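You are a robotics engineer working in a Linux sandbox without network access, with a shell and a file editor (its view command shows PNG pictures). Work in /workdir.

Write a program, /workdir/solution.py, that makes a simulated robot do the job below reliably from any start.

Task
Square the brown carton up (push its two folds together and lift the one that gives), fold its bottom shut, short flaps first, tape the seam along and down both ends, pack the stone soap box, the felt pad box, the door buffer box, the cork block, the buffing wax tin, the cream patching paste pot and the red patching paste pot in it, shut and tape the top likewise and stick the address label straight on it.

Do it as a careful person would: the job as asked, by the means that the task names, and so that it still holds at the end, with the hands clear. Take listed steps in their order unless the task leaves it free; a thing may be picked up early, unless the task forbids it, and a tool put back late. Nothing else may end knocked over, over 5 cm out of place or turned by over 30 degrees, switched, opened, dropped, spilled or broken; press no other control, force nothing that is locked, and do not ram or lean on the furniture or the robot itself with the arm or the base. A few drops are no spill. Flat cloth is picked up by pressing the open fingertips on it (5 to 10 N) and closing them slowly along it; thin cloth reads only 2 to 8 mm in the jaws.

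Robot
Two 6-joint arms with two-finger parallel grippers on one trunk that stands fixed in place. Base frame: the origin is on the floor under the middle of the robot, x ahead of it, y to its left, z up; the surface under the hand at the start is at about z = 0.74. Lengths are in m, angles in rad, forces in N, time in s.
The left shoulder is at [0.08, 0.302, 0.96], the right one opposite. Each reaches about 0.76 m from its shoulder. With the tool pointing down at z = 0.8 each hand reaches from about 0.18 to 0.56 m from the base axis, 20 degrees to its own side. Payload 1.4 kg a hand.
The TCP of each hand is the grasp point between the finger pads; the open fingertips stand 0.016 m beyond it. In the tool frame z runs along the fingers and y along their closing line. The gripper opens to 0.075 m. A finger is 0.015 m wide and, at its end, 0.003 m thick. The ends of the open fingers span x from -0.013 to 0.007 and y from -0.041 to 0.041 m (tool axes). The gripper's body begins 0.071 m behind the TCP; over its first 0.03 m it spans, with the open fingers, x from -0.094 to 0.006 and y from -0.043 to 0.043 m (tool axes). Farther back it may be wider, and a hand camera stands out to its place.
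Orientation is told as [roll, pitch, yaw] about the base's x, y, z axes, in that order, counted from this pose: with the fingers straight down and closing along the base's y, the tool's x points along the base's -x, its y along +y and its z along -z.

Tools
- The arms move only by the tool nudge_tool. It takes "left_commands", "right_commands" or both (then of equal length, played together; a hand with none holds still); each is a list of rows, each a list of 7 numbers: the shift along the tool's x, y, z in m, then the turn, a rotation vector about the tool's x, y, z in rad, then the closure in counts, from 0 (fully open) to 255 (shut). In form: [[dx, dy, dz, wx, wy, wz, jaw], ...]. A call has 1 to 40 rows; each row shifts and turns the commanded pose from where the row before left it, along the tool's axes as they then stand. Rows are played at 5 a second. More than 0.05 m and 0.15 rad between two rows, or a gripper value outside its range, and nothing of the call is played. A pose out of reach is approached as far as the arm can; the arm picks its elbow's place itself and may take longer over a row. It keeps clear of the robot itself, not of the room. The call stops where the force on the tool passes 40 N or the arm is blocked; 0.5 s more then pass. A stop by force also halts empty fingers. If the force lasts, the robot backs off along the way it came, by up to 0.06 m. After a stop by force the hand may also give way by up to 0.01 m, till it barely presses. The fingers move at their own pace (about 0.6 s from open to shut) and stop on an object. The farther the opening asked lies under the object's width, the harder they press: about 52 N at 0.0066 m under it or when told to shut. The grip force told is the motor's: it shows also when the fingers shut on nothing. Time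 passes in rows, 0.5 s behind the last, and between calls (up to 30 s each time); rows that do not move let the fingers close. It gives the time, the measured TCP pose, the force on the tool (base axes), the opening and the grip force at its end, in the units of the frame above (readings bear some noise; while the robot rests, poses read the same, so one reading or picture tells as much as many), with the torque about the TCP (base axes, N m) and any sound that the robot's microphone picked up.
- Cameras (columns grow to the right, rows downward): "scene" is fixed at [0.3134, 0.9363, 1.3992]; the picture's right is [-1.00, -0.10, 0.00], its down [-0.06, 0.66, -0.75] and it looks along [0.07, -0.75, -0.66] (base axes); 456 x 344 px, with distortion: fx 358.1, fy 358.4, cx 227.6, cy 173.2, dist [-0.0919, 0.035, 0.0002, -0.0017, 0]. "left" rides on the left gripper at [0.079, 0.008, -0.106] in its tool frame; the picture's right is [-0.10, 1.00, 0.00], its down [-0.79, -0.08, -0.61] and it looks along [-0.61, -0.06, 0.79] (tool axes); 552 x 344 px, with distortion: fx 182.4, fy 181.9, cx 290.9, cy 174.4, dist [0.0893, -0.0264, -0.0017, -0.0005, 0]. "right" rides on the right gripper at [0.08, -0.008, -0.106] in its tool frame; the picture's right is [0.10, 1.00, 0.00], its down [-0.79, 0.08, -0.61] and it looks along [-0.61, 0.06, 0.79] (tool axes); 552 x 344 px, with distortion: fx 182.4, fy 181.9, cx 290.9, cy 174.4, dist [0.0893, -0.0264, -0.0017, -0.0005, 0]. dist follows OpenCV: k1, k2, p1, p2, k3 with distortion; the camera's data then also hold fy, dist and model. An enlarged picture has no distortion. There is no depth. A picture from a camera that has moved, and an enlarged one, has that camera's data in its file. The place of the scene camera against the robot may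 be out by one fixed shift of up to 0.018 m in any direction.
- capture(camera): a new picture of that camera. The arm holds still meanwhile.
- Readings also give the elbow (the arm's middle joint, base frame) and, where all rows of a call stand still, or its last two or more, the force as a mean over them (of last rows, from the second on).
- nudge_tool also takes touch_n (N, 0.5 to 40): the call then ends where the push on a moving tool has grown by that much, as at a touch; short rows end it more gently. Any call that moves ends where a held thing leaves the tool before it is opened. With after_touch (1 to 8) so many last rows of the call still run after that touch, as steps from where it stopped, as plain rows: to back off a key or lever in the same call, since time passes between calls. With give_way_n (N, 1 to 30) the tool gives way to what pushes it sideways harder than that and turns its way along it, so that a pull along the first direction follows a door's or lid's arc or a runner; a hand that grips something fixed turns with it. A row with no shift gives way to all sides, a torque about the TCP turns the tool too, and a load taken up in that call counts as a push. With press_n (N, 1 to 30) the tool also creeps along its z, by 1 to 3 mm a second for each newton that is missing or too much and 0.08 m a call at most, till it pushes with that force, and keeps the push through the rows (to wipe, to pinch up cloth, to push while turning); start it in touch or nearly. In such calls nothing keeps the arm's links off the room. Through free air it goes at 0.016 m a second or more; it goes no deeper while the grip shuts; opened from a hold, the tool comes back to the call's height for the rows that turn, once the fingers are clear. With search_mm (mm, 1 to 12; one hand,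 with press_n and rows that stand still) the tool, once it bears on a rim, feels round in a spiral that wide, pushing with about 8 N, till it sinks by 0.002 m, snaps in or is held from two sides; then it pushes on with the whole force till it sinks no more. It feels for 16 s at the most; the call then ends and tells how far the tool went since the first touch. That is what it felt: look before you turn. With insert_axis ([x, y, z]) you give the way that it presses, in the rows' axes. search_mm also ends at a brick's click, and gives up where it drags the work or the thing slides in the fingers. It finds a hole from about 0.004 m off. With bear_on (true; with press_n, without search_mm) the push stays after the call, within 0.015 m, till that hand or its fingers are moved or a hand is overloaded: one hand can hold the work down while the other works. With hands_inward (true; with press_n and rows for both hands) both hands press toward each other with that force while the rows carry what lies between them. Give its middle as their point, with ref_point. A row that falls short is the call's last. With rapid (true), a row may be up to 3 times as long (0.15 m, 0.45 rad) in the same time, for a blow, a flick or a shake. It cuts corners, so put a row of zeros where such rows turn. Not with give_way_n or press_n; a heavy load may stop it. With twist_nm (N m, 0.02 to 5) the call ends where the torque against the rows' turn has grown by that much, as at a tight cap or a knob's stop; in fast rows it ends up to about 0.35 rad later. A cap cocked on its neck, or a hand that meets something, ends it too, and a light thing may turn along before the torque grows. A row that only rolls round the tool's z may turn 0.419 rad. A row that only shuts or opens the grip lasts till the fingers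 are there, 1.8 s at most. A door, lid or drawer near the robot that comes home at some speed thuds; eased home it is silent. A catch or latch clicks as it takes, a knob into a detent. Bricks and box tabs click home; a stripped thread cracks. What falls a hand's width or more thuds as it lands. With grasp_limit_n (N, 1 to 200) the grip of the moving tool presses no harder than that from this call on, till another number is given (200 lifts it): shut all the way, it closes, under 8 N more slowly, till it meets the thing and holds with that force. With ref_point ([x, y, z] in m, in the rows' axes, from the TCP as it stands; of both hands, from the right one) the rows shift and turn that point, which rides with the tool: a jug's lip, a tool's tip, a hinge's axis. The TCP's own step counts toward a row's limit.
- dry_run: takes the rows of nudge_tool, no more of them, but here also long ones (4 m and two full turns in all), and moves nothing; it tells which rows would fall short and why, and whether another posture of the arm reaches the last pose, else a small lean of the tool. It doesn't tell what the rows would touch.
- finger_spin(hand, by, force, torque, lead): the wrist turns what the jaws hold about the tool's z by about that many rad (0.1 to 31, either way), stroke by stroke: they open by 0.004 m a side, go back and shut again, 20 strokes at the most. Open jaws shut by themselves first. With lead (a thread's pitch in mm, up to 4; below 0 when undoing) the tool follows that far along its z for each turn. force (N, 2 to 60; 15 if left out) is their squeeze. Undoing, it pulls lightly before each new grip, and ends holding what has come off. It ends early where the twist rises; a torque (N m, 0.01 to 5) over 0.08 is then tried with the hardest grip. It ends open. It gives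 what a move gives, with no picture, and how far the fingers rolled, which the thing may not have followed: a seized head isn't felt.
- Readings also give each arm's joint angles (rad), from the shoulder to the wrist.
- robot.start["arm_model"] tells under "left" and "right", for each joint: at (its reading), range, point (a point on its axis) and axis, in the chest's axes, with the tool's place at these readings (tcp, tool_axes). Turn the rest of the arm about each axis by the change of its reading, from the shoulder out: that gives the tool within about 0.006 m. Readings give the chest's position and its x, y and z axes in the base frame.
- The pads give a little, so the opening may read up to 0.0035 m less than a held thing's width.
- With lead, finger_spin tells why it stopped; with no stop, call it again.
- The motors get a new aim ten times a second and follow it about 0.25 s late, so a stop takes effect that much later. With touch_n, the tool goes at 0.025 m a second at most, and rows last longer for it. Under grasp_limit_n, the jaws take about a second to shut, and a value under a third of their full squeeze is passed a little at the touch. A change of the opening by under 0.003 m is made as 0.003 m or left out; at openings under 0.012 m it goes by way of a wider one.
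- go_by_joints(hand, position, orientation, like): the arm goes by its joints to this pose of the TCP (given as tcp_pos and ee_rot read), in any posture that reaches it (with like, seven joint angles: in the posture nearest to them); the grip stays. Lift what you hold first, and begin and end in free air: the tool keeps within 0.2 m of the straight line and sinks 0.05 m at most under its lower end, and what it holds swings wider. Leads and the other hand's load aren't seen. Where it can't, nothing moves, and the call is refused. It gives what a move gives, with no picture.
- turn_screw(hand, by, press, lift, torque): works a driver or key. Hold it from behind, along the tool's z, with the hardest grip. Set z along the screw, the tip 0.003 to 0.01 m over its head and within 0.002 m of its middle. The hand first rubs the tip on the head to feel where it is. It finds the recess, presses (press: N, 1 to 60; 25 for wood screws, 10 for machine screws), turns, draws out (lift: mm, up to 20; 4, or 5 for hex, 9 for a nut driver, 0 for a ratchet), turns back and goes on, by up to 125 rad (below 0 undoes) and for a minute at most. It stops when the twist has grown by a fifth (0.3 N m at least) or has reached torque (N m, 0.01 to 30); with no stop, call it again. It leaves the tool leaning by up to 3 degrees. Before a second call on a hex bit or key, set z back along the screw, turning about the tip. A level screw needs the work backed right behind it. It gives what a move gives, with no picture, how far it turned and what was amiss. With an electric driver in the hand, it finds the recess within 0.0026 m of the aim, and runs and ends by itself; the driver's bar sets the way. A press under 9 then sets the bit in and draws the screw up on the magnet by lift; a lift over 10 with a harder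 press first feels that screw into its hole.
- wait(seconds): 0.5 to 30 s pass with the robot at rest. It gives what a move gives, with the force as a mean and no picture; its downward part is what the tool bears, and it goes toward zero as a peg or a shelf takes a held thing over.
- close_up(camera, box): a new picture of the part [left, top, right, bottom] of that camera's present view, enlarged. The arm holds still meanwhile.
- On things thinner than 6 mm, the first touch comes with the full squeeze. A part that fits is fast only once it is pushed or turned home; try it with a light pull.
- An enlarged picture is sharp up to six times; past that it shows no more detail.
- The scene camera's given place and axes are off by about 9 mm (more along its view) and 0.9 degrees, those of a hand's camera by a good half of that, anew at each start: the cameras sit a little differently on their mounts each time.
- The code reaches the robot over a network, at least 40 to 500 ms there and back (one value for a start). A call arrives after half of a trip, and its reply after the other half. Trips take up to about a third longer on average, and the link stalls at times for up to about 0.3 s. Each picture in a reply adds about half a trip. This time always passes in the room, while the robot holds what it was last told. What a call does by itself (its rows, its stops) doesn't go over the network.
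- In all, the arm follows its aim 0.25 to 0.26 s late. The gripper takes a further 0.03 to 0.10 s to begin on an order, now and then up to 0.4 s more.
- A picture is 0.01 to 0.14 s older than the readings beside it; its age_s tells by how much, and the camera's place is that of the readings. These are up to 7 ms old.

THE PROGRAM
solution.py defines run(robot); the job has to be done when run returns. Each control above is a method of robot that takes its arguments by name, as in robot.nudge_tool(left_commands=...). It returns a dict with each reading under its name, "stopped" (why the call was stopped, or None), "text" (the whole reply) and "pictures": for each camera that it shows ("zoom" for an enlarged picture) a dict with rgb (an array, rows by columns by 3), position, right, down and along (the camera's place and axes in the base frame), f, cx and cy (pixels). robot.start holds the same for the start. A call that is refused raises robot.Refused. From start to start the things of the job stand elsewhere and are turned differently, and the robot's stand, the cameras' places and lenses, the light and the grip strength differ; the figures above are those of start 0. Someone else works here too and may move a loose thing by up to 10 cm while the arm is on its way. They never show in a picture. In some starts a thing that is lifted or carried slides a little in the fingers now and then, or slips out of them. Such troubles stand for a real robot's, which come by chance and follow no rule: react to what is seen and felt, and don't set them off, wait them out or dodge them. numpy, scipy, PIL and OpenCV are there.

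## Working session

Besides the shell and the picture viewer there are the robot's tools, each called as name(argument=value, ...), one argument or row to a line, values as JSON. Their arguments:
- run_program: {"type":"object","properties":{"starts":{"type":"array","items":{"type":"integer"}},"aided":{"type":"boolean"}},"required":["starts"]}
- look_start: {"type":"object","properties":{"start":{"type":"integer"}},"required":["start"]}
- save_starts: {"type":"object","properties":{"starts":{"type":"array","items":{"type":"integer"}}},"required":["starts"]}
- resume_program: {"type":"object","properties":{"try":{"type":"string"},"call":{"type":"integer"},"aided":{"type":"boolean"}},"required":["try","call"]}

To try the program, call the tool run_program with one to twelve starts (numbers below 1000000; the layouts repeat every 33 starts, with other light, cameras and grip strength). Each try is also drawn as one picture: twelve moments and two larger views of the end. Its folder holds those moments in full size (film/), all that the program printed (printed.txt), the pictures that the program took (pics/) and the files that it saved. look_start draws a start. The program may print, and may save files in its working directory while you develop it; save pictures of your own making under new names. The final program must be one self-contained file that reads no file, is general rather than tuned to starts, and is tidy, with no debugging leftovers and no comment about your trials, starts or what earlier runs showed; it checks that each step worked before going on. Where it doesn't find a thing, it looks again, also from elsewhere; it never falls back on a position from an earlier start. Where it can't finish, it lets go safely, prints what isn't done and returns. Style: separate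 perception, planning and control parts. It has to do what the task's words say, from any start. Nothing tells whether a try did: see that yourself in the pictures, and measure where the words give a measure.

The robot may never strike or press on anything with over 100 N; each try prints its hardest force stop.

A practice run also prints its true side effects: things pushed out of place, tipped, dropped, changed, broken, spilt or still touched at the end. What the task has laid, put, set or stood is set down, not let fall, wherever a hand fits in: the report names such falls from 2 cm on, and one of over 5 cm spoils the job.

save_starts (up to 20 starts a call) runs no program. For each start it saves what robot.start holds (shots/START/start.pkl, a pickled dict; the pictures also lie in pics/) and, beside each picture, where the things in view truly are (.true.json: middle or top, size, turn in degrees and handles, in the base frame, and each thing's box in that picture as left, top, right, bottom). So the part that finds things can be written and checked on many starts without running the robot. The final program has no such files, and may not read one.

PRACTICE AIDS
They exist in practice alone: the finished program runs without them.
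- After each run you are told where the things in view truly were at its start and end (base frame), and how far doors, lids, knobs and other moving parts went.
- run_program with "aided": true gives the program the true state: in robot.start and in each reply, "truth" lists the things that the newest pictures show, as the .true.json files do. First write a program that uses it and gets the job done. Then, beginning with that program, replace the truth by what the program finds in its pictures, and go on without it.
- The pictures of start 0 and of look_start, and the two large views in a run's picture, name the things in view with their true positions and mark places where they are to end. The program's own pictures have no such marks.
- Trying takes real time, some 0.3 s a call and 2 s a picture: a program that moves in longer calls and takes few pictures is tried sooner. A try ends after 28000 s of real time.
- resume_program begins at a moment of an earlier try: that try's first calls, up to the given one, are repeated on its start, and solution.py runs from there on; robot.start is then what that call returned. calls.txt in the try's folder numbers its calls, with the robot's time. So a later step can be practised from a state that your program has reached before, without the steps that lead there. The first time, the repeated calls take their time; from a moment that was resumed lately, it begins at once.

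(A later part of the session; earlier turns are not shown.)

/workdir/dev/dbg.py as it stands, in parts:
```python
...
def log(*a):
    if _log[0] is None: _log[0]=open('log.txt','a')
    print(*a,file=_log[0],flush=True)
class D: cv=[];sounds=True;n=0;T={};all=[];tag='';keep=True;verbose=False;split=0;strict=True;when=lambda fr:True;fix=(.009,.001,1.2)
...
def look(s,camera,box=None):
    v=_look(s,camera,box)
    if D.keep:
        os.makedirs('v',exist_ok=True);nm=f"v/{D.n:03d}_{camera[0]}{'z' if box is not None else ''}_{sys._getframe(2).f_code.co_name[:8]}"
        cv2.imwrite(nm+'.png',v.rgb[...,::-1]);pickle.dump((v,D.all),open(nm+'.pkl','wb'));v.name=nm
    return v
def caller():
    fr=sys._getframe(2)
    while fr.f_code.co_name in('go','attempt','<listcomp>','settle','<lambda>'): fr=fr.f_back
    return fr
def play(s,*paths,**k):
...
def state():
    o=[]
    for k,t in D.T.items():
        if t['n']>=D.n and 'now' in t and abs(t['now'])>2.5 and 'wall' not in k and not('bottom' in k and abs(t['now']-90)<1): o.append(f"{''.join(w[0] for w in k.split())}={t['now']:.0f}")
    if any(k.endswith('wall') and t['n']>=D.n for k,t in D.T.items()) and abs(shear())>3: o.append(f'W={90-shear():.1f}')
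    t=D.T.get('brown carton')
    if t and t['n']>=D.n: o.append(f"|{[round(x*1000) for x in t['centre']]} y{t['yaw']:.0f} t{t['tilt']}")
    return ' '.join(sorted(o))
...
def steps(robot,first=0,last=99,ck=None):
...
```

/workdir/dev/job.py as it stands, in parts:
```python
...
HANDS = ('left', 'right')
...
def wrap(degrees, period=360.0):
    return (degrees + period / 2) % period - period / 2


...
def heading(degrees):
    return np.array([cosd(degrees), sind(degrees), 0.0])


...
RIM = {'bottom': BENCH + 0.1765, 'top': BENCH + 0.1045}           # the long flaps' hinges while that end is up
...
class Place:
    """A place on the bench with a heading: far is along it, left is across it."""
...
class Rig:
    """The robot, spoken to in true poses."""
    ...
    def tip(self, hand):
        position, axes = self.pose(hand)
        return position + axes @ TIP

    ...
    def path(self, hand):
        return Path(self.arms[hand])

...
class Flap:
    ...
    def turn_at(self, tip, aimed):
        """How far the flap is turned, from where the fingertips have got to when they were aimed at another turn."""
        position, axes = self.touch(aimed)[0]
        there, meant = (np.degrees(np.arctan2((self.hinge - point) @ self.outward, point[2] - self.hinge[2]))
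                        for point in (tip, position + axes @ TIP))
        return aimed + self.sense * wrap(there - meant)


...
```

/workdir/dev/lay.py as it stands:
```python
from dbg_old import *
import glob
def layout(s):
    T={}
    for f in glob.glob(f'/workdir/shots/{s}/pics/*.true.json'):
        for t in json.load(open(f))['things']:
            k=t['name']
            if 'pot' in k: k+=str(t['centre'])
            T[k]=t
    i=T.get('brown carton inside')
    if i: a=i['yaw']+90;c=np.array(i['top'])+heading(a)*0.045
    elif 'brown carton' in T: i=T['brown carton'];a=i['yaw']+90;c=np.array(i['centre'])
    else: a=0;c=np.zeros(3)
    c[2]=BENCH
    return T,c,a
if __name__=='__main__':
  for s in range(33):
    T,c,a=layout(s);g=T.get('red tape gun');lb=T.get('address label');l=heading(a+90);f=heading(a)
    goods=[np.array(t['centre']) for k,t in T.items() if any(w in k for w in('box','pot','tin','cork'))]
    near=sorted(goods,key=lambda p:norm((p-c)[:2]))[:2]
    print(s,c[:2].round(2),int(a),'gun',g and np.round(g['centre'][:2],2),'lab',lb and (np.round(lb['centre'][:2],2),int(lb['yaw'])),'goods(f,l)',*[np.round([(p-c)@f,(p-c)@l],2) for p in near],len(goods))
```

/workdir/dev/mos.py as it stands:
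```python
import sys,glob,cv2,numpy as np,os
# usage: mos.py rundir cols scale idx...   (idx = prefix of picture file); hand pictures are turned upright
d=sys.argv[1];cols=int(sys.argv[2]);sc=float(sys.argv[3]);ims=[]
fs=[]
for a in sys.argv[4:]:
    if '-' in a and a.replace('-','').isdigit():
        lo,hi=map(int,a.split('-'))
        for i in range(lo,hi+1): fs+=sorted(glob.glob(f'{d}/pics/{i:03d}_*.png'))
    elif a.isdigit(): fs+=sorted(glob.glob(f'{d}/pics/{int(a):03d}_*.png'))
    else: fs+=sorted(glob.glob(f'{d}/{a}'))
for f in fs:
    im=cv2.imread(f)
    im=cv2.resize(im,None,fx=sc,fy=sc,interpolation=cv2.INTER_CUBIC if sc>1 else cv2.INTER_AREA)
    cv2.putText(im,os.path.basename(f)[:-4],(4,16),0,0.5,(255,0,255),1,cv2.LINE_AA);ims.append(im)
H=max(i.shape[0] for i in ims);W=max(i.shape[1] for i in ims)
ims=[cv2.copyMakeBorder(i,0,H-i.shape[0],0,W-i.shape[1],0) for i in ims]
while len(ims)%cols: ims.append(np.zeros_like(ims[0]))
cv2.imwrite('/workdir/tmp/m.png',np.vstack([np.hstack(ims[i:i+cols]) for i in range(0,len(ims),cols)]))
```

```bash
cd /workdir; sed -n '/^def hand_hull/,/^def /p;/^def arm_balls/,/^def /p;/^def facing/,/^def /p;/^def with_point/,/^def /p' src/*.py | grep -v '^$'; sed -n '1,135p' src/50_planning.py
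```

```text
def facing(yaw=0.0, pitch=0.0, roll=0.0, spin=0.0):
    """Tool axes from degrees: fingers down, then pitched along the heading yaw and rolled to its left."""
    return about_z(rad(yaw)) @ about_y(-rad(pitch)) @ about_x(rad(roll)) @ about_z(rad(spin)) @ DOWN
def pointing(along, camera_side):
def with_point(point, axes, local=TIP):
    """The tool pose that puts a point of the tool (by default the fingertips' middle) on a point of the room."""
    return np.asarray(point, float) - axes @ local, axes
def shifted(pose, by):
def hand_hull(opening):
    """Balls (tool point, radius) that cover the fingers, the gripper's body and the camera."""
    balls = [(*CAMERA_CUBE, 0.02), (0.045, 0, -0.11, 0.01), (-0.045, 0, -0.125, 0.042)]
    half = opening / 2
    for side in (-1, 1):
        balls += [(0, side * (half + 0.002), 0.011, 0.005), (-0.008, side * (half + 0.004), -0.012, 0.01),
                  (-0.03, side * (half + 0.004), -0.025, 0.01), (-0.008, side * (half + 0.01), -0.045, 0.014),
                  (-0.05, side * (half + 0.01), -0.047, 0.014), (-0.078, side * (half + 0.014), -0.066, 0.014),
                  (-0.008, side * (half + 0.014), -0.07, 0.014), (-0.008, side * 0.03, -0.08, 0.014),
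                  (-0.082, side * 0.03, -0.08, 0.014)]
    return np.array(balls)
def arm_balls(hand, pose, hull):
def arm_balls(hand, pose, hull):
    """Middles and radii of balls that cover the hand, the wrist with its motor, the forearm and the elbow."""
    pivots, joint_axes, _ = chain(hand, solve_arm(hand, pose)[0])
    elbow, wrist, centre = pivots[2:5]
    crook = wrist + turned(joint_axes[1] * FORE_RISE) @ unit(elbow - wrist) * 0.245
    links = [centre, centre + joint_axes[4] * SIDE[hand] * 0.06, wrist, (2 * wrist + crook) / 3, (wrist + 2 * crook) / 3,
             crook, elbow]
    return (np.vstack([pose[0] + hull[:, :3] @ pose[1].T, links]),
            np.append(hull[:, 3], [0.045, 0.04, 0.045, 0.045, 0.045, 0.055, 0.055]))
# The carton: half the distances between its walls' middles, and its other sizes.
HALF_LENGTH, HALF_WIDTH, WALL, FLAP, CARD = 0.112, 0.0765, 0.101, 0.0755, 0.0035
END_WALL = 0.15
SHORT_FLAPS, LONG_FLAPS = ('left', 'right'), ('far', 'near')
RIM = {'bottom': BENCH + 0.1765, 'top': BENCH + 0.1045}           # the long flaps' hinges while that end is up
SHORT_DROP = 0.004                                                # the short flaps' hinges lie that much lower
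FLAT_HALF, FLAT_TOP = 0.185, BENCH + 0.011                        # the flat carton
FLAT_WALL = 0.075                                                 # how far left of its middle is that of its lower long wall
# The tape gun lying on its side, as (left, far) from its roll's middle; far is from the handle to the roll.
HANDLE_LEFT, HANDLE_HEIGHT, GUN_HEIGHT = -0.027, BENCH + 0.025, BENCH + 0.029
CARRY_GRIP, WORK_GRIP = -0.10, -0.085
ROLLER_AT, ROLLER = (-0.060, 0.107), 0.0115
ROLL, HUB, ROLL_TOP = 0.054, 0.036, BENCH + 0.053
GUN_WEIGHT, GOOD_WEIGHT = 4.0, 0.8
TAIL = 0.055                                                      # how far the tape runs down each end
# The label on its feeder, whose middle lies beyond the label's.
LABEL_LENGTH, LABEL_WIDTH, FEEDER_TOP, FEEDER_BEYOND = 0.114, 0.076, BENCH + 0.075, 0.0265
# The bench, and the leaflet that leans back on it.
BENCH_HALF, BOARD_LENGTH, BOARD_LEAN, BOARD_TOP = 0.654, 0.42, 0.135, BENCH + 0.265
class Place:
    """A place on the bench with a heading: far is along it, left is across it."""
    def __init__(self, centre, yaw):
        self.centre, self.yaw = at_height(centre, BENCH), float(yaw)
        self.far, self.left = heading(yaw), heading(yaw + 90)
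    def at(self, left=0.0, far=0.0, z=BENCH):
        return at_height(self.centre + self.left * left + self.far * far, z)
    def moved(self, left=0.0, far=0.0):
        return Place(self.at(left, far), self.yaw)
    def near(self, other, distance, degrees, period=360):
        return norm(other.centre - self.centre) < distance and abs(wrap(other.yaw - self.yaw, period)) < degrees
    def toward(self, other, part):
        return Place(self.centre + (other.centre - self.centre) * part, self.yaw + wrap(other.yaw - self.yaw) * part)
class Bench(Place):
    """The bench, from the middle of its near edge."""
    def inside(self, points):
        """How far points lie inside its near edge and its ends."""
        return np.minimum((points - self.centre) @ self.far, BENCH_HALF - np.abs((points - self.centre) @ self.left))
class Block:
    """An upright box on the bench that the arms keep clear of; its upright edges may be rounded."""
    def __init__(self, place, half_left, half_far, top, rounding=0.0):
        self.place, self.half, self.top, self.rounding = place, np.array([half_left, half_far]), top, rounding
    def level_distances(self, points):
        offsets = points - self.place.centre
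        beyond = np.abs(np.stack([offsets @ self.place.left, offsets @ self.place.far], -1)) - self.half + self.rounding
        return np.linalg.norm(np.maximum(beyond, 0), axis=-1) + np.minimum(beyond.max(-1), 0) - self.rounding
    def distances(self, points):
        level, up = self.level_distances(points), points[..., 2] - self.top
        return np.hypot(np.maximum(level, 0), np.maximum(up, 0)) + np.minimum(np.maximum(level, up), 0)
class Board(Block):
    """The leaflet: its face leans back from its lower edge."""
    def __init__(self, edge):
        super().__init__(edge.moved(0, 0.095), BOARD_LENGTH / 2, 0.1, BOARD_TOP)
        self.behind = Block(edge.moved(0, 0.3), BOARD_LENGTH / 2 + 0.01, 0.31, BOARD_TOP)
        self.front = min(edge.at(side * BOARD_LENGTH / 2)[0] for side in (-1, 1))
    def distances(self, points):
        back = np.interp(points[..., 2:], [BENCH, BOARD_TOP], [0, 0.85 * BOARD_LEAN])
        return super().distances(points - self.place.far * back)
class Carton:
    """The squared carton. Its open end is up or, while it lies, toward the robot.
    end is 'bottom' or 'top': which that end is. Its flaps' angles are counted inward from straight."""
    def __init__(self, place, end, lying, **angles):
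        self.place, self.end, self.lying = place, end, lying
        self.angles = {'shear': 0.0, 'left': 0.0, 'right': 0.0, 'far': 0.0, 'near': 0.0, **angles}
    def changed(self, place=None, **angles):
        return Carton(place or self.place, self.end, self.lying, **{**self.angles, **angles})
    def is_tube(self):
        """Whether no flap keeps it square yet."""
        return self.end == 'bottom' and self.angles['left'] < 45
    def is_shut(self):
        return self.angles['far'] == self.angles['near'] == 90
    def encloses(self, place):
        return Block(self.place, HALF_LENGTH, HALF_WIDTH, BENCH).level_distances(place.centre) < 0
    def block(self):
        if self.lying:
            return Block(self.place, HALF_LENGTH + 0.005, WALL / 2 + FLAP, BENCH + 2 * HALF_WIDTH + CARD)
        flaps = [self.angles[name] for name in SHORT_FLAPS + LONG_FLAPS]
        return Block(self.place, HALF_LENGTH + 0.004 + FLAP * sind(max(0, -min(flaps))), HALF_WIDTH + 0.004,
                     RIM[self.end] + CARD + FLAP * max(0, *cosd(flaps)))
    def panels(self):
        """Each wall and flap: its name, its corners (far, left, z), and which of its edges show."""
        left = HALF_LENGTH + 0.001
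        far, skew = HALF_WIDTH * cosd(self.angles['shear']) + 0.001, HALF_WIDTH * sind(self.angles['shear'])
        ring = np.array([(far, left + skew, 0), (far, skew - left, 0), (-far, -left - skew, 0), (-far, left - skew, 0)])
        rim, panels = RIM[self.end], []
        for i, name in enumerate(('far', 'right', 'near', 'left')):
            a, b, angle = ring[i], ring[(i + 1) % 4], self.angles[name]
            hinge, bent = Z * (rim - SHORT_DROP * (i % 2) * (not self.is_shut())), abs(angle) > 15
            flap = FLAP * (Z * cosd(angle) + unit(cross(b - a, Z)) * sind(angle))
            panels.append(('wall', [a + Z * BENCH, b + Z * BENCH, b + hinge, a + hinge], (0, 1, 2, 3) if bent else (0, 1, 3)))
            panels.append((name, [a + hinge, b + hinge, b + hinge + flap, a + hinge + flap], () if self.is_shut() else (1, 2, 3)))
        if self.lying:
            panels = [(name, [(rim - WALL / 2 - z, y, BENCH + far + 0.001 + x) for x, y, z in corners], edges)
                      for name, corners, edges in panels]
        elif self.end == 'top':
            panels.append(('floor', ring + Z * (BENCH + 0.004), ()))
        return panels
class Good:
    """One of the things to pack. Its place's heading is along its length."""
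    def __init__(self, name, colour, length, width, height):
        self.name, self.colour, self.round = name, colour, length == width
        self.length, self.width, self.height = length, width, height
    def __str__(self):
        return self.name
    def block(self, place):
        return Block(place, self.width / 2, self.length / 2, BENCH + self.height, self.round * self.width / 2)
    def outline(self, place, z):
        turns = np.arange(0, 360, 15) if self.round else (45, 135, 225, 315)
        size = 0.5 if self.round else 0.5 ** 0.5
        return np.array([place.at(size * self.width * sind(turn), size * self.length * cosd(turn), z) for turn in turns])
SOAP, FELT, BUFFERS, CORK, TIN, CREAM_POT, RED_POT = GOODS = [
    Good('stone soap box', 'blue', 0.075, 0.048, 0.028), Good('felt pad box', 'green', 0.062, 0.045, 0.032),
    Good('door buffer box', 'white', 0.055, 0.04, 0.025), Good('cork block', 'cork', 0.07, 0.045, 0.026),
    Good('buffing wax tin', 'yellow', 0.054, 0.054, 0.03), Good('cream patching paste pot', 'cream', 0.046, 0.046, 0.04),
    Good('red patching paste pot', 'clay', 0.046, 0.046, 0.04)]
TRUNK = Block(Place(ZERO, 0), 0.42, 0.15, 0.9)
SHOULDERS = {hand: Block(Place(shoulder_of(hand), 0), 0.08, 0.08, 1.3, 0.08) for hand in HANDS}
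def block_of(thing, place):
# ======================================================================================================================
# Planning
# ======================================================================================================================

# Postures for the first look round, (x, y, z, pitch, roll, spin) for the left and the right hand.
SURVEY = [
    ((0.36, 0.33, 0.98, 20, 0, 0), (0.36, -0.33, 0.98, 20, 0, 0)),
    ((0.42, 0.13, 0.89, 21, 7, 61), (0.35, -0.28, 0.93, 34, -7, 105)),
    ((0.35, 0.47, 1.0, 26, -8, 129), (0.36, -0.09, 0.9, 26, 3, 117)),
    ((0.44, 0.36, 0.93, 51, -18, 70), (0.45, -0.05, 0.89, 9, -5, 138)),
    ((0.43, 0.44, 0.97, 1, 23, -1), (0.47, 0.01, 0.99, 27, 23, 94)),
    ((0.35, 0.35, 0.96, 11, 42, -56), (0.41, -0.04, 0.92, 14, 30, 107)),
    ((0.49, 0.49, 1.02, 24, -3, -75), (0.52, 0.0, 0.9, 22, 2, 129)),
    ((0.33, 0.33, 0.95, 16, -25, -84), (0.33, -0.04, 0.95, 37, -5, 110)),
    ((0.4, -0.04, 0.98, 13, -23, 16), (0.37, -0.49, 0.99, 15, 9, 33)),
    ((0.33, 0.08, 0.99, 44, 14, -100), (0.42, -0.38, 1.02, 18, 26, -83)),
    ((0.38, 0.09, 0.93, 8, -23, -123), (0.43, -0.47, 0.92, 27, 24, -132)),
    ((0.48, -0.1, 0.99, 18, -36, -143), (0.39, -0.43, 0.92, 44, 12, -124)),
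    ((0.53, 0.17, 1.0, 24, 0, 0), (0.53, -0.2, 1.0, 24, 0, 0)),
    ((0.52, 0.45, 1.0, 25, 0, 0), (0.51, -0.47, 1.0, 25, 0, 0)),
]
LOOKOUTS = [{hand: (np.array([x, y * SIDE[hand], z]), facing(-yaw * SIDE[hand], pitch)) for hand in HANDS}    # facing the carton
            for x, y, z, yaw, pitch in ((0.29, 0.2, 1.03, 52, 38), (0.37, 0.27, 1.03, 72, 40), (0.28, 0.13, 1.1, 35, 30))]
REST = LOOKOUTS[0]
ASIDE = {hand: (np.array([0.36, 0.33 * SIDE[hand], 1.03]), facing(0, 35)) for hand in HANDS}
SEARCH_POINTS = (0.45, 0.42), (0.66, 0.45), (0.66, 0.12), (0.42, 0.08), (0.3, 0.4), (0.5, -0.15)      # for the left hand
PAD, HOLD_DEPTH = np.array([-0.003, 0, 0.006]), 0.009      # the middle of the fingers' hold, and how far under a good's top
FOLD_OPENING, GUN_OPENING, LABEL_OPENING = 0.022, 0.065, 0.04
FOLD_HEIGHT = CARD + END_WALL * sind(2)
OVERBEND, SQUEEZE = 138, 8
LABEL_ACROSS = -0.032             # the label's middle from the seam
FAR_TILT = -49                    # the gun's tilt that keeps its blade off the wall that the tape ends on

# For a quarter turn of the carton, by its open end and whether it lies: where the fingertips hold it so that it comes to
# hang the right way up, as (far, up) from its place before the turn and after it.
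ROLLS = {('bottom', True): ((-0.039, 0.072), (-0.006, 0.165)), ('bottom', False): ((-0.057, 0.108), (-0.018, 0.135)),
         ('top', True): ((-0.041, 0.07), (-0.008, 0.095))}


class Stations:
    """Where the carton stands for each step: in reach of both arms, between the bench's edge and the leaflet."""

    def __init__(self, bench, front):
        edge = bench.centre[0]
        out, back = np.clip(edge - 0.3, 0, 0.03), np.clip(0.61 - front, 0, 0.03)
        self.flat = Place((0.46 - back, -0.015), 0)
        self.fold = Place((0.42 + out, 0), 14)
        self.tape = Place((0.445 + out / 3 - back / 3, -0.03), 52)
        self.pack = Place((0.425 + out, 0.03), 25)
        self.lying = self.pack.moved(0, 0.025)
        self.labels = [Place((0.44 + out / 3, 0.07), yaw) for yaw in (5, -15)]
        self.room = Block(Place((0.45, 0.005), 0), 0.24, 0.3, RIM['top'] + FLAP)
        spots = [at_height((x, y), BENCH) for x in np.arange(0.36, 0.62, 0.02) for y in np.arange(0.26, 0.64, 0.02)]
        self.spots = sorted((spot for spot in spots if bench.inside(spot) > 0.05), key=lambda spot: norm(spot[:2] - (0.42, 0.36)))


def ease(hand, pose):
    """How far a pose is from the arm's limits, or its camera from the robot and the bench; under zero it can't be had."""
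    camera = pose[0] + pose[1] @ CAMERA_CUBE
    room = min(TRUNK.distances(camera) - 0.03, SHOULDERS[hand].distances(camera) - 0.03, camera[2] - BENCH - 0.022)
    return min(reach_margin(hand, pose), 10 * room)


def easiest(hand, ways, enough=0.15):
    """The first of these ways (lists of poses) that the arm follows with ease, or else the one it follows best."""
    best, most = None, -np.inf
    for way in ways:
        margin = min(ease(hand, pose) for pose in way)
        if margin > most:
            best, most = way, margin
        if margin > enough:
            break
    return best


def clearances(hand, pose, hull, blocks):
    """How far the arm is from the bench and from each block."""
    middles, radii = arm_balls(hand, pose, hull)
    return np.array([(middles[:, 2] - BENCH - radii).min()] + [(block.distances(middles) - radii).min() for block in blocks])


def homeward(hand, point):
    return unit(at_height(shoulder_of(hand) - point, 0))


def within_reach(hand, pose):
    """This pose or, where the arm can't take it, one that is turned a little or drawn toward the shoulder."""
    position, axes = pose
    for _ in range(50):
        q = solve_arm(hand, (position, axes))[0]
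        reached, axes = chain(hand, np.clip(q, LIMITS[:, 0] + 0.12, LIMITS[:, 1] - 0.12))[2]
        if q[2] < 0.55:
            position = position + homeward(hand, position) * 0.005
        elif norm(reached - position) < 0.002:
            break
    return reached, axes


def clear_way(hand, start, goal, hull, blocks):
    """Poses to swing through, the goal last, so that the arm and what it holds pass the blocks."""
    wanted = np.minimum(0.02, np.minimum(clearances(hand, start, hull, blocks), clearances(hand, goal, hull, blocks))) - 0.003
    inward = homeward(hand, (start[0] + goal[0]) / 2)
    detours = [Z * up + inward * back + cross(Z, inward) * side for up in (0, 0.04, 0.08, 0.13, 0.2, 0.27)
               for back in (0, 0.05, 0.11) for side in (0, 0.08, -0.08)]
    best, most = None, -np.inf
    for detour in sorted(detours, key=norm):
        lifted = [within_reach(hand, shifted(end, detour)) for end in (start, goal)]
        for way in ([lifted[0], goal], [lifted[1], goal], [*lifted, goal]) if detour.any() else ([goal],):
            room = np.inf
            for pose in (pose for a, b in zip([start] + way, way) for pose in swing_poses(hand, a, b, 0.025, 0.135)):
                room = min(room, (clearances(hand, pose, hull, blocks) - wanted).min())
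                if room <= most:
                    break
            if room > most:
                best, most = way, room
            if most >= 0:
                return best
    return best


def backed(pose, by):
    return pose[0] - pose[1][:, 2] * by, pose[1]


def drag_way(hand, start, end):
    """Shut fingertips on the flat carton, from one place of it to another."""
    along = 0.135 if hand == 'left' else -0.095
    places = [start.toward(end, part) for part in np.linspace(0, 1, 8)]
    return easiest(hand, ([with_point(place.at(along, 0, FLAT_TOP), facing(place.yaw, pitch, -roll * SIDE[hand]))
                           for place in places] for pitch in (0, -10, 10, 20, 30) for roll in (15, 25)))


def fold_way(flat, rise):
    """The right hand's pose for each angle of the end walls: one fingertip at the right fold, one over the top."""
    def pose(angle, pitch):
```

```bash
cd /workdir; python3 dev/mos.py runs/092_start66 3 0.9 'v/14[12]_*z_see*.png' 'v/15[89]_*z_see*.png' 'v/18[01]_*z_see*.png'; sed -n '/^class Flap/,/^class Grasp/p' src/50_planning.py; sed -n '143,155p' runs/092_start66/calls.txt; ls runs/092_start66/film
```

```text
class Flap:
    """How one hand's shut fingertips turn a flap, inward (sense 1) or outward, from the angle that it rests at.

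    The left hand takes the left short flap and the far long one. Each hand reaches in from its own side with its camera
    outward: that way it fits between the long flaps."""

    def __init__(self, hand, carton, rim, short, rest, sense):
        self.short, self.rest, self.sense = short, rest, sense
        self.end, self.aside = carton.left * SIDE[hand], carton.far
        if short:
            self.outward, self.hinge = self.end, carton.at(HALF_LENGTH * SIDE[hand], 0.02, rim - SHORT_DROP)
        else:
            self.outward, self.hinge = carton.far * SIDE[hand], carton.at(0, HALF_WIDTH * SIDE[hand], rim)
            if hand == 'right':
                self.end, self.aside = -carton.far, -carton.left

    def touch(self, turn):
        """The hand's pose on the flap turned that far, and the push that usually bends it on from there."""
        angle = self.rest + self.sense * turn
        lean, skew = (np.interp(angle, [90, 150], [38, 24]), 18) if self.short else (57, -12)
        axes = pointing(-Z - self.end * tand(lean) + self.aside * tand(skew), self.end)
        up, out = Z * cosd(angle) - self.outward * sind(angle), self.outward * cosd(angle) + Z * sind(angle)
        radius = np.interp(angle, [30, 150], [0.06, 0.054])
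        point, face, lever = self.hinge + up * radius, out * self.sense, radius
        if self.sense * angle < 0 and self.sense > 0:
            point, face, lever = self.hinge + up * FLAP - Z * (FLAP - radius), self.outward, radius * cosd(angle / 2)
        elif self.sense < 0:
            point = point + face * (FLAP - radius) * tand(max(0, lean + angle))
        corner = np.clip(-0.02 * face @ axes, -FINGER_END, FINGER_END)
        moment = np.interp(turn, [0, 10, 22, 35, 70, 150], [0, 0.7, 1, 1, 0.82, 0.66]) * (0.29 if self.short else 0.45)
        return with_point(point + face * CARD / 2, axes, TIP + corner), -face * moment / lever

    def turn_at(self, tip, aimed):
        """How far the flap is turned, from where the fingertips have got to when they were aimed at another turn."""
        position, axes = self.touch(aimed)[0]
        there, meant = (np.degrees(np.arctan2((self.hinge - point) @ self.outward, point[2] - self.hinge[2]))
                        for point in (tip, position + axes @ TIP))
        return aimed + self.sense * wrap(there - meant)


class Grasp:
143 324.1 s nudge_tool
144 325.4 s nudge_tool
145 326.6 s nudge_tool
146 327.7 s nudge_tool
147 329.3 s nudge_tool
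148 331.2 s nudge_tool
149 332.9 s nudge_tool
150 334.5 s nudge_tool
151 336.5 s nudge_tool
152 338.2 s nudge_tool
153 339.4 s nudge_tool
154 341.1 s nudge_tool
155 343.7 s nudge_tool
00_0s.png
01_21s.png
02_49s.png
03_93s.png
04_112s.png
05_145s.png
06_174s.png
07_225s.png
08_271s.png
09_325s.png
10_414s.png
11_450s.png
```

View /workdir/tmp/m.png

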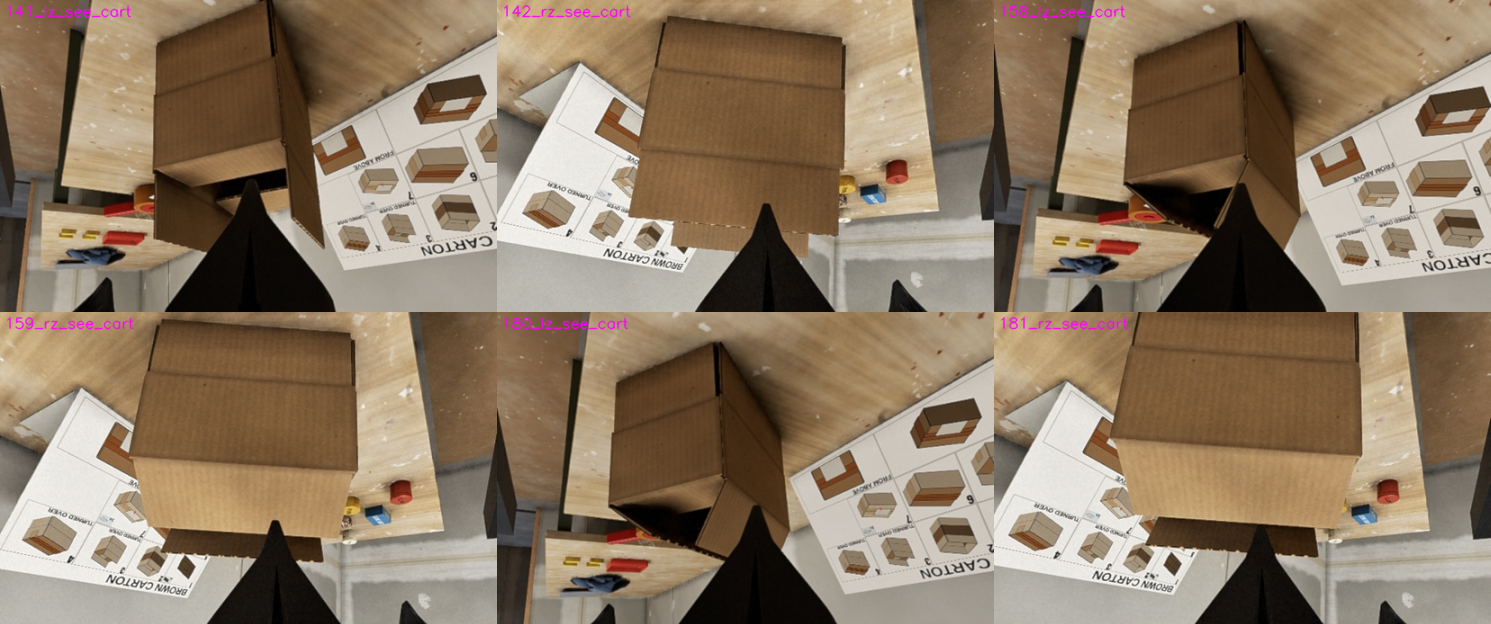

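```bash
cd /workdir; grep CKPT runs/092_start66/log.txt; cat >> dev/dbg.py <<'E'
def flap_trace():
    "log each increment of a long flap fold against the true carton"
    def each(s,*paths,**k):
        fr=sys._getframe(1);r=play(s,*paths,**k);L=fr.f_locals
        if fr.f_code.co_name=='fold_pair' and not L['short'] and 'first' in L:
            keep=D.keep;D.keep=False;s.look('scene');D.keep=keep
            t=D.T['brown carton'];c=L['carton'].place;a=c.yaw+wrap(t['yaw']+90-c.yaw,180);q=np.array(t['centre'])-c.centre
            p=Place(np.array(t['centre'])-np.sign(q@c.far)*.0765*heading(a),a);rim=RIM[L['carton'].end]
            def rel(v): return np.round([(v-p.centre)@p.left*1e3,(v-p.centre)@p.far*1e3,(v[2]-rim)*1e3]).astype(int)
            log(f'#{D.n}','aim',round(L.get('target',-1)),'slid %.0f %.0f %.1f'%((p.centre-c.centre)@c.left*1e3,(p.centre-c.centre)@c.far*1e3,p.yaw-c.yaw),
                *[f"{h[0].upper()}{rel(s.tip(h))} e{L['effort'][h]:.2f} F{np.round([np.array(s.reply[h+'_wrist_force'])@v for v in (p.left,p.far,Z)]).astype(int)} at{L['flaps'][h].turn_at(s.tip(h),L.get('target',0)):.0f}" for h in HANDS],state().split('|')[0],'t',t['tilt'])
        return r
    Rig.play=each
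E
sed -i "s/while fr.f_code.co_name in('go','attempt'/while fr.f_code.co_name in('each','go','attempt'/" dev/dbg.py
cat > solution.py <<'E'
import sys; sys.path.insert(0,'/workdir/dev')
from dbg import *
def run(robot):
    flap_trace()
    steps(robot,4,4,'092_start66/ck_03.pkl')
E
```

```text
CKPT 00 call 50 t 62.3
CKPT 01 call 63 t 115.8
CKPT 02 call 105 t 220.3
CKPT 03 call 115 t 245.3
```

resume_program(
  try="092_start66",
  call=115,
  aided=true,
)

```text
start 66: the program ran to its end; ended at 503 s after 132 calls; force stops 0; side effects: none; picture: runs/093_start66/film.png
truly, at the start (base frame, m): stone soap box middle [0.393, 0.456, 0.754], turned 95.0 degrees; brown carton inside top [0.479, 0.155, 0.818], turned -98.0 degrees; felt pad box middle [0.63, 0.489, 0.756], turned 123.0 degrees; door buffer box middle [0.712, 0.297, 0.752], turned -74.0 degrees; cork block middle [0.512, 0.465, 0.753], turned -77.0 degrees; buffing wax tin middle [0.443, 0.357, 0.755], turned -114.0 degrees; patching paste pot middle [0.518, 0.586, 0.76], turned 57.0 degrees; patching paste pot middle [0.315, 0.327, 0.76], turned 96.0 degrees; address label middle [0.481, -0.379, 0.815], turned -108.0 degrees; brown carton back bottom flap middle [0.415, 0.013, 0.751], turned to 0.0 degrees (shut 90.0, open 0.0); brown carton right bottom flap middle [0.414, -0.023, 0.744], turned to -0.0 degrees (shut 90.0, open 0.0); brown carton left bottom flap middle [0.444, 0.195, 0.748], turned to 0.0 degrees (shut 90.0, open 0.0); brown carton back wall middle [0.503, 0.001, 0.751], turned to 178.0 degrees (shut 90.0, open 0.0); brown carton right wall middle [0.498, -0.034, 0.744], turned to 2.0 degrees (shut 90.0, open 0.0); brown carton front bottom flap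 middle [0.436, 0.161, 0.742], turned to 0.0 degrees (shut 90.0, open 0.0); brown carton left wall middle [0.528, 0.184, 0.748], turned to 2.0 degrees (shut 90.0, open 0.0)
truly, at the end (base frame, m): brown carton middle [0.373, -0.135, 0.866], turned -34.0 degrees; stone soap box middle [0.393, 0.456, 0.754], turned 95.0 degrees; brown carton inside top [0.415, -0.071, 0.911], turned -34.0 degrees; felt pad box middle [0.63, 0.489, 0.756], turned 123.0 degrees; door buffer box middle [0.712, 0.297, 0.752], turned -74.0 degrees; cork block middle [0.512, 0.465, 0.753], turned -77.0 degrees; buffing wax tin middle [0.443, 0.357, 0.755], turned -114.0 degrees; patching paste pot middle [0.518, 0.586, 0.76], turned 57.0 degrees; patching paste pot middle [0.315, 0.327, 0.76], turned 96.0 degrees; address label middle [0.481, -0.379, 0.815], turned -108.0 degrees; brown carton front bottom flap middle [0.39, -0.109, 0.94], turned to 53.2 degrees (shut 90.0, open 0.0); brown carton right wall middle [0.511, -0.135, 0.866], turned to 87.4 degrees (shut 90.0, open 0.0); label feeder middle [0.506, -0.387, 0.777], turned -108.0 degrees; brown carton left bottom flap middle [0.356, -0.033, 0.911], turned to 93.0 degrees (shut 90.0, open 0.0); brown carton back bottom flap middle [0.453, -0.027, 0.95], turned to 30.4 degrees (shut 90.0, open 0.0); brown carton front top flap middle [0.373, -0.134, 0.778], turned to 1.8 degrees (shut 90.0, open 0.0)
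truly, parts that move: brown carton back bottom flap turns from 90 (shut) to 0 (open) degrees: 0 at the start, 0 to 60.2 on the way, 30.4 at the end; brown carton right bottom flap turns from 90 (shut) to 0 (open) degrees: -0 at the start, -0 to 155.2 on the way, 94 at the end; brown carton left bottom flap turns from 90 (shut) to 0 (open) degrees: 0 at the start, 0 to 153.7 on the way, 93 at the end; brown carton back wall turns from 90 (shut) to 0 (open) degrees: 178 at the start, 45 to 178 on the way, 92.6 at the end; brown carton right wall turns from 90 (shut) to 0 (open) degrees: 2 at the start, 2 to 135 on the way, 87.4 at the end; brown carton front bottom flap turns from 90 (shut) to 0 (open) degrees: 0 at the start, 0 to 90.4 on the way, 53.2 at the end; brown carton left wall turns from 90 (shut) to 0 (open) degrees: 2 at the start, 2 to 135 on the way, 87.4 at the end; brown carton left top flap turns from 90 (shut) to 0 (open) degrees: 0 at the start, 0 to 0 on the way, 0 at the end
```

```bash
cd /workdir; cat runs/093*/log.txt | cut -c1-190 | sed 's/\[ */[/g; s/  */ /g'
```

```text
#133 t=294 see<bend bottom (421,-3,12.2) l92 r94 0.81/e0.58/v0.88 err(0,-1,0.2) lbf=94 rbf=94 |[345, -19, 866] y-78 t90
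#142 t=317 see<slide bottom (447,-33,52.0) l92 r94 0.64/e0.53/v0.91 0.32/e0.23/v0.83 err(-0,-3,0.4) lbf=94 rbf=94 |[398, -96, 866] y-38 t90
#145 aim -1 slid -0 -3 0.4 L[-3 103 55] e1.00 F[-2 1 2] at-18 R[2 -97 57] e1.00 F[-1 -1 2] at-17 lbf=94 rbf=94 t 90
#149 aim -1 slid -1 -3 0.4 L[-1 85 60] e1.00 F[-7 2 2] at-0 R[3 -81 55] e1.00 F[3 -6 -2] at-2 lbf=94 rbf=94 t 90
#151 aim 20 slid 1 -4 2.4 L[-9 62 61] e1.00 F[-6 8 4] at23 R[0 -53 61] e1.00 F[2 -10 0] at22 bbf=16 fbf=22 lbf=93 rbf=94 t 90
#153 aim 37 slid 1 -5 2.4 L[-9 49 56] e0.96 F[-6 7 5] at38 R[-1 -34 54] e0.98 F[2 -9 2] at37 bbf=30 fbf=38 lbf=93 rbf=94 t 90
#155 aim 52 slid 1 -5 2.4 L[-9 39 48] e0.95 F[-1 6 7] at49 R[-1 -23 45] e0.98 F[1 -8 3] at51 bbf=44 fbf=51 lbf=93 rbf=94 t 90
#157 aim 77 slid 1 -9 2.4 L[-9 41 29] e0.98 F[1 5 9] at64 R[0 -10 18] e0.99 F[-1 -3 5] at79 bbf=60 fbf=80 lbf=93 rbf=94 t 90
#159 aim 92 slid -0 -22 2.4 L[-12 62 20] e1.14 F[1 4 11] at68 R[1 3 6] e0.97 F[-1 -2 8] at92 bbf=51 lbf=93 rbf=94 t 89
#161 aim 92 slid -0 -22 2.4 L[-13 63 20] e1.43 F[1 3 11] at67 R[0 4 6] e0.97 F[0 0 8] at92 bbf=50 lbf=93 rbf=94 t 89
#163 aim 92 slid 4 -65 10.4 L[10 99 -51] e1.70 F[1 1 2] at146 R[-7 38 -10] e0.97 F[-2 -1 5] at108 bbf=30 lbf=94 rbf=94 t 90
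#166 aim 92 slid 4 -65 11.4 L[-29 97 112] e1.70 F[0 0 -3] at27 R[-9 34 106] e0.97 F[0 1 -3] at31 bbf=28 fbf=53 lbf=94 rbf=94 t 90
#169 t=351 see<bend bottom (411,-84,63.4) l92 r94 f30 n52 0.34/e0.29/v0.88 0.64/e0.52/v0.84 err(8,0,-0.1) bbf=28 fbf=53 lbf=94 rbf=94 |[370, -149, 866] y-27 t90
 !! margin clamp 1897 left -0.23 [53. 1. 129. 23. 98. 131.]
 !! margin clamp 1897 right -0.18 [3. 74. 14. 98. 31. -63.]
 !! margin clamp 1898 left -0.23 [53. 1. 129. 23. 98. 131.]
 !! margin clamp 1898 right -0.18 [3. 74. 14. 98. 31. -63.]
 !! margin clamp 1898 left -0.23 [53. 1. 129. 23. 98. 131.]
 !! margin clamp 1898 right -0.18 [3. 74. 14. 98. 31. -63.]
 !! margin clamp 1899 left -0.23 [52. 2. 128. 23. 98. 131.]
 !! margin clamp 1899 right -0.12 [3. 71. 19. 95. 31. -62.]
 !! margin clamp 1908 left -0.21 [51. 3. 124. 25. 97. 130.]
 !! margin clamp 1908 right -0.07 [4. 64. 28. 92. 31. -61.]
#178 t=375 see<slide bottom (456,-87,48.4) l92 r94 f30 n52 0.45/e0.39/v0.86 0.69/e0.60/v0.84 err(-1,-2,1.0) bbf=28 fbf=53 lbf=93 rbf=94 |[406, -147, 866] y-41 t90
#187 t=397 see<slide bottom (480,-27,36.9) l92 r94 f30 n52 0.62/e0.54/v0.81 0.62/e0.54/v0.81 err(-1,-2,0.4) fbf=48 lbf=93 rbf=95 |[418, -76, 866] y-53 t90
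#196 t=418 see<slide bottom (446,-31,52.9) l92 r94 f30 n52 0.57/e0.50/v0.87 0.57/e0.50/v0.87 err(0,-5,0.4) bbf=28 fbf=48 lbf=93 rbf=94 |[397, -96, 866] y-37 t90
#199 aim -1 slid 0 -5 0.4 L[-3 72 55] e1.00 F[0 2 2] at-13 R[0 -60 46] e1.00 F[-1 0 1] at-14 bbf=28 fbf=48 lbf=93 rbf=94 t 90
#203 aim -1 slid 0 -5 0.4 L[-5 56 55] e1.00 F[-7 1 2] at2 R[3 -42 52] e1.00 F[3 -6 -1] at1 bbf=28 fbf=48 lbf=93 rbf=94 t 90
#205 aim 20 slid -0 -19 0.4 L[3 42 38] e1.00 F[0 5 6] at32 R[4 -13 31] e1.00 F[1 -6 2] at29 bbf=51 fbf=68 lbf=93 rbf=94 t 90
#207 aim 44 slid 1 -53 2.4 L[0 78 11] e0.85 F[-1 3 6] at55 R[4 25 3] e0.89 F[-1 -1 4] at62 bbf=31 fbf=83 lbf=93 rbf=94 t 90
#209 aim 62 slid 1 -53 2.4 L[-8 78 7] e0.72 F[-1 2 7] at60 R[2 29 -8] e0.67 F[-1 -2 5] at76 bbf=30 lbf=93 rbf=94 t 90
#212 aim 62 slid 2 -56 3.4 L[-13 92 111] e0.72 F[-1 -2 -3] at-3 R[0 28 106] e0.67 F[1 1 -3] at2 bbf=30 fbf=53 lbf=93 rbf=94 t 90
#215 t=446 see<bend bottom (416,-72,55.8) l92 r94 f34 n56 0.60/e0.50/v0.86 err(3,-5,0.5) bbf=30 fbf=53 lbf=93 rbf=94 |[368, -138, 866] y-34 t90
#224 t=469 see<slide bottom (442,-27,51.8) l92 r94 f34 n56 0.59/e0.53/v0.87 0.59/e0.53/v0.87 err(-1,-4,0.6) bbf=30 fbf=53 lbf=93 rbf=94 |[393, -92, 866] y-38 t90
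#227 aim -1 slid -1 -4 0.6 L[-2 69 51] e1.00 F[0 1 2] at-14 R[8 -59 52] e1.00 F[0 0 2] at-18 bbf=30 fbf=53 lbf=93 rbf=94 t 90
#231 aim -1 slid -1 -4 0.6 L[-5 54 52] e1.00 F[-6 3 2] at1 R[4 -39 54] e1.00 F[2 -6 -2] at-1 bbf=31 fbf=53 lbf=93 rbf=94 t 90
#233 aim 20 slid 1 -23 1.6 L[-1 45 34] e1.00 F[0 5 7] at32 R[2 -7 30] e1.00 F[2 -6 1] at27 bbf=52 fbf=71 lbf=93 rbf=94 t 90
#235 aim 42 slid 1 -53 3.6 L[-3 77 8] e0.86 F[0 2 6] at54 R[2 25 2] e0.91 F[-1 -1 5] at60 bbf=30 fbf=84 lbf=93 rbf=94 t 90
#237 aim 58 slid 1 -53 3.6 L[-11 78 7] e0.72 F[-1 2 7] at55 R[1 28 -8] e0.70 F[-1 -1 5] at72 bbf=30 lbf=93 rbf=94 t 90
#240 aim 58 slid 1 -58 4.6 L[-16 94 105] e0.72 F[0 -2 -3] at-6 R[0 31 110] e0.70 F[2 1 -4] at-3 bbf=30 fbf=53 lbf=93 rbf=94 t 90
#243 t=496 see<bend bottom (410,-70,55.2) l92 r94 f34 n56 0.60/e0.52/v0.86 err(2,-5,1.1) bbf=30 fbf=53 lbf=93 rbf=94 |[362, -136, 866] y-34 t90
FAILED 4 fold_shut Trouble("the flaps don't stay where they are bent") 
#244 back_off
```

```bash
cd /workdir/dev; sed -n '/^def reach_margin/,/^def /p;/^LIMITS/,+3p;/^CAMERA_CUBE/p' ../src/*.py | grep -v '^$' | head -30; grep '^fix' ../runs/09[12]*/log.txt | cut -c1-120; cat dryall.py | head -70
```

```text
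LIMITS = np.array([[-2.583, 3.019], [-1.535, 2.059], [0.035, 3.054], [-1.535, 1.535], [0.035, 3.106], [-2.059, 2.059]])
UPPER, FORE, FORE_RISE, WRIST = 0.264, float(np.hypot(0.245, 0.06)), float(np.arctan2(0.06, 0.245)), 0.074
HAND = np.array([0.044, 0.0, 0.1663])
TIP = np.array([0.0, 0.0, 0.016])
CAMERA_CUBE = np.array([0.088, 0.0, -0.124])
def reach_margin(hand, pose):
    return solve_arm(hand, pose)[1]
def joint_torques(hand, q, loads=()):
../runs/091_start59/log.txt:fix [-0.0067 -0.0057  3.1511] res [3. 4. 6. 2. 3. 2.]
../runs/091_start60/log.txt:fix [ 0.003  -0.0041  3.3067] res [1. 1. 1. 2. 1. 1.]
../runs/091_start62/log.txt:fix [0.     0.0027 0.0991] res [1. 1. 3. 0. 1. 3.]
../runs/091_start65/log.txt:fix [ 0.0007 -0.0001  0.3409] res [1. 2. 1. 2. 2. 1.]
../runs/092_start66/log.txt:fix [-0.0113 -0.0035  0.3422] res [1. 1. 4. 3. 1. 2.]
../runs/092_start67/log.txt:fix [ 0.0105 -0.0029  0.1561] res [1. 0. 1. 1. 1. 2.]
../runs/092_start68/log.txt:fix [ 0.0055  0.0021 -1.3707] res [1. 1. 2. 1. 0. 1.]
../runs/092_start69/log.txt:fix [ 0.0089 -0.0001 -0.6043] res [0. 1. 1. 1. 1. 2.]
from dbg_old import *
from s_tape import full,body
from s_gun import world
from s_d2 import goods
from lay import layout
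import copy,collections
BOARD={0:(.677,.025,-5),1:(.729,.078,0),2:(.735,.099,-1.3),3:(.728,-.159,.3),4:(.709,.064,1.6),5:(.719,.075,-2.8),6:(.626,-.13,11.2),7:(.769,.103,2.7),8:(.746,-.039,5.1),9:(.73,-.088,.9),10:(.82,.085,2)}
RIG=pickle.load(open('/workdir/runs/083_start33/ck_survey.pkl','rb'))[0].rig
class W: rows=0;bad=None;job=None;width=0
def dplay(s,*paths,**k):
    fr=sys._getframe(1)
    while fr.f_code.co_name in('go','attempt','<listcomp>','<lambda>'): free=True;fr=fr.f_back
    free=sys._getframe(1).f_code.co_name=='go' and fr.f_code.co_name!='see_carton'
    n=max(len(p.rows) for p in paths);hh=bd=cl=9;W.rows+=n+4;H=W.job.hands;who=''
    for i in range(n):
        for p in paths:
            a=s.arms[p.hand];a.goal,a.opening,a.push=p.rows[min(i,len(p.rows)-1)]
        if i%2 and i<n-1: continue
        hull={h:np.vstack([hand_hull(s.arms[h].opening),H.held[h].hull if h in H.held else np.zeros((0,4))]) for h in HANDS}
        b=[full(h,s.arms[h].goal,hull[h]) for h in HANDS]
        hh=min(hh,(cdist(b[0][0],b[1][0])-b[0][1][:,None]-b[1][1]).min());bd=min(bd,*[body(m[:-2],r[:-2]) for m,r in b])
        for h,(m,r) in zip(HANDS,b):
            if h in [p.hand for p in paths]:
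                for nm,B in H.blocks.items():
                    if free and 0<i<n-1 or nm=='board' or (nm in GOODS and fr.f_code.co_name not in('lift_good','set_down','put_in','carry_good')) or (nm in('gun','label') and fr.f_code.co_name not in('lift_gun','take','peel_label','set_down')):
                        d=(B.distances(m)-r).min()
                        if d<cl: cl,who=d,str(nm)[:8]
    m=min(reach_margin(p.hand,r[0]) for p in paths for r in p.rows);key=f'{fr.f_code.co_name}:{fr.f_lineno}'
    for nm,v,lim in(('reach',m,.03),('hands',hh,.012),('body',bd,.005),('hit '+who,cl,-.002)):
        if v<lim: W.bad[key+' '+nm]=min(W.bad.get(key+' '+nm,9),round(float(v),3))
Rig.play=dplay;Rig.pose=lambda s,h:s.arms[h].goal;Rig.wait=lambda s,t:setattr(W,'rows',W.rows+5*t)
def width(s,h):
    L=sys._getframe(1).f_locals;n=sys._getframe(1).f_code.co_name
    return L['grasp'].span if n=='lift_good' else .022 if n=='lift_gun' else s.arms[h].opening
Rig.width=width
def st(s,t,*a,**k):
    f=F();f.place=s.places[t];return f
Job.still_there=st
job.in_slot=lambda *a:True
Job.label_lies=lambda s,a,d,g:d<.04
job.fit=lambda *a:F()
class E:
    look=lambda *a:None
job.tape_cover=lambda *a:1
class F: score=edges=1;rise=0;beats=lambda *a:False
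job.fit_carton=lambda c,*a:(c,F)
def dry(s,stop=None):
    L,gun,bench=world(s);_,c,a=layout(s)
    if not c[:2].any(): c,a=np.array([.5,.09,.74]),-28
    j=Job.__new__(Job);j.rig=copy.deepcopy(RIG);j.hands=Hands(j.rig);j.places={};j.carton=j.gun_spot=j.gun_home=None;j.rig.robot=None;bench=Bench(bench.centre,bench.yaw);j.eyes=E();j.bench=bench;W.job=j;W.bad={};W.rows=0
    for h in HANDS: j.rig.arms[h].goal=REST[h];j.rig.arms[h].push=ZERO
    b=BOARD.get(s)
    if b: j.hands.blocks['board']=Board(Place(b[:2],b[2]))
    j.stations=Stations(bench,j.hands.blocks['board'].front if b else 9)
    for t,p in {**goods(s),'gun':gun,'label':L,'flat':Place(c,a).moved(-FLAT_WALL)}.items(): j.note(t,p)
    t=time.time();o=''
    for g in GOODS:
        if g not in j.places: j.note(g,Place([.5,.6-.07*len(o)],0));o+='?'
    try:
        for f in(j.make_room,j.square_up,j.stand_up,j.fold_shut,j.tape,j.turn_over,j.pack,j.fold_shut,j.tape,j.put_gun_back,j.stick_label,lambda:j.hands.go(**ASIDE)):
            f()
            if f.__name__==stop: break
    except Trouble as e: o+=' TROUBLE '+str(e)
    return j,o+' %ds cpu%.0f'%(W.rows/5,time.time()-t)
if __name__=='__main__':
    seen={}
    for s in map(int,sys.argv[1:]):
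        j,o=dry(s);new={k:v for k,v in W.bad.items() if k not in seen or v<seen[k]-.004};seen.update(new)
        print(s,o,fmt(j.gun_spot) if getattr(j,'gun_spot',0) else '',new,flush=True)
```

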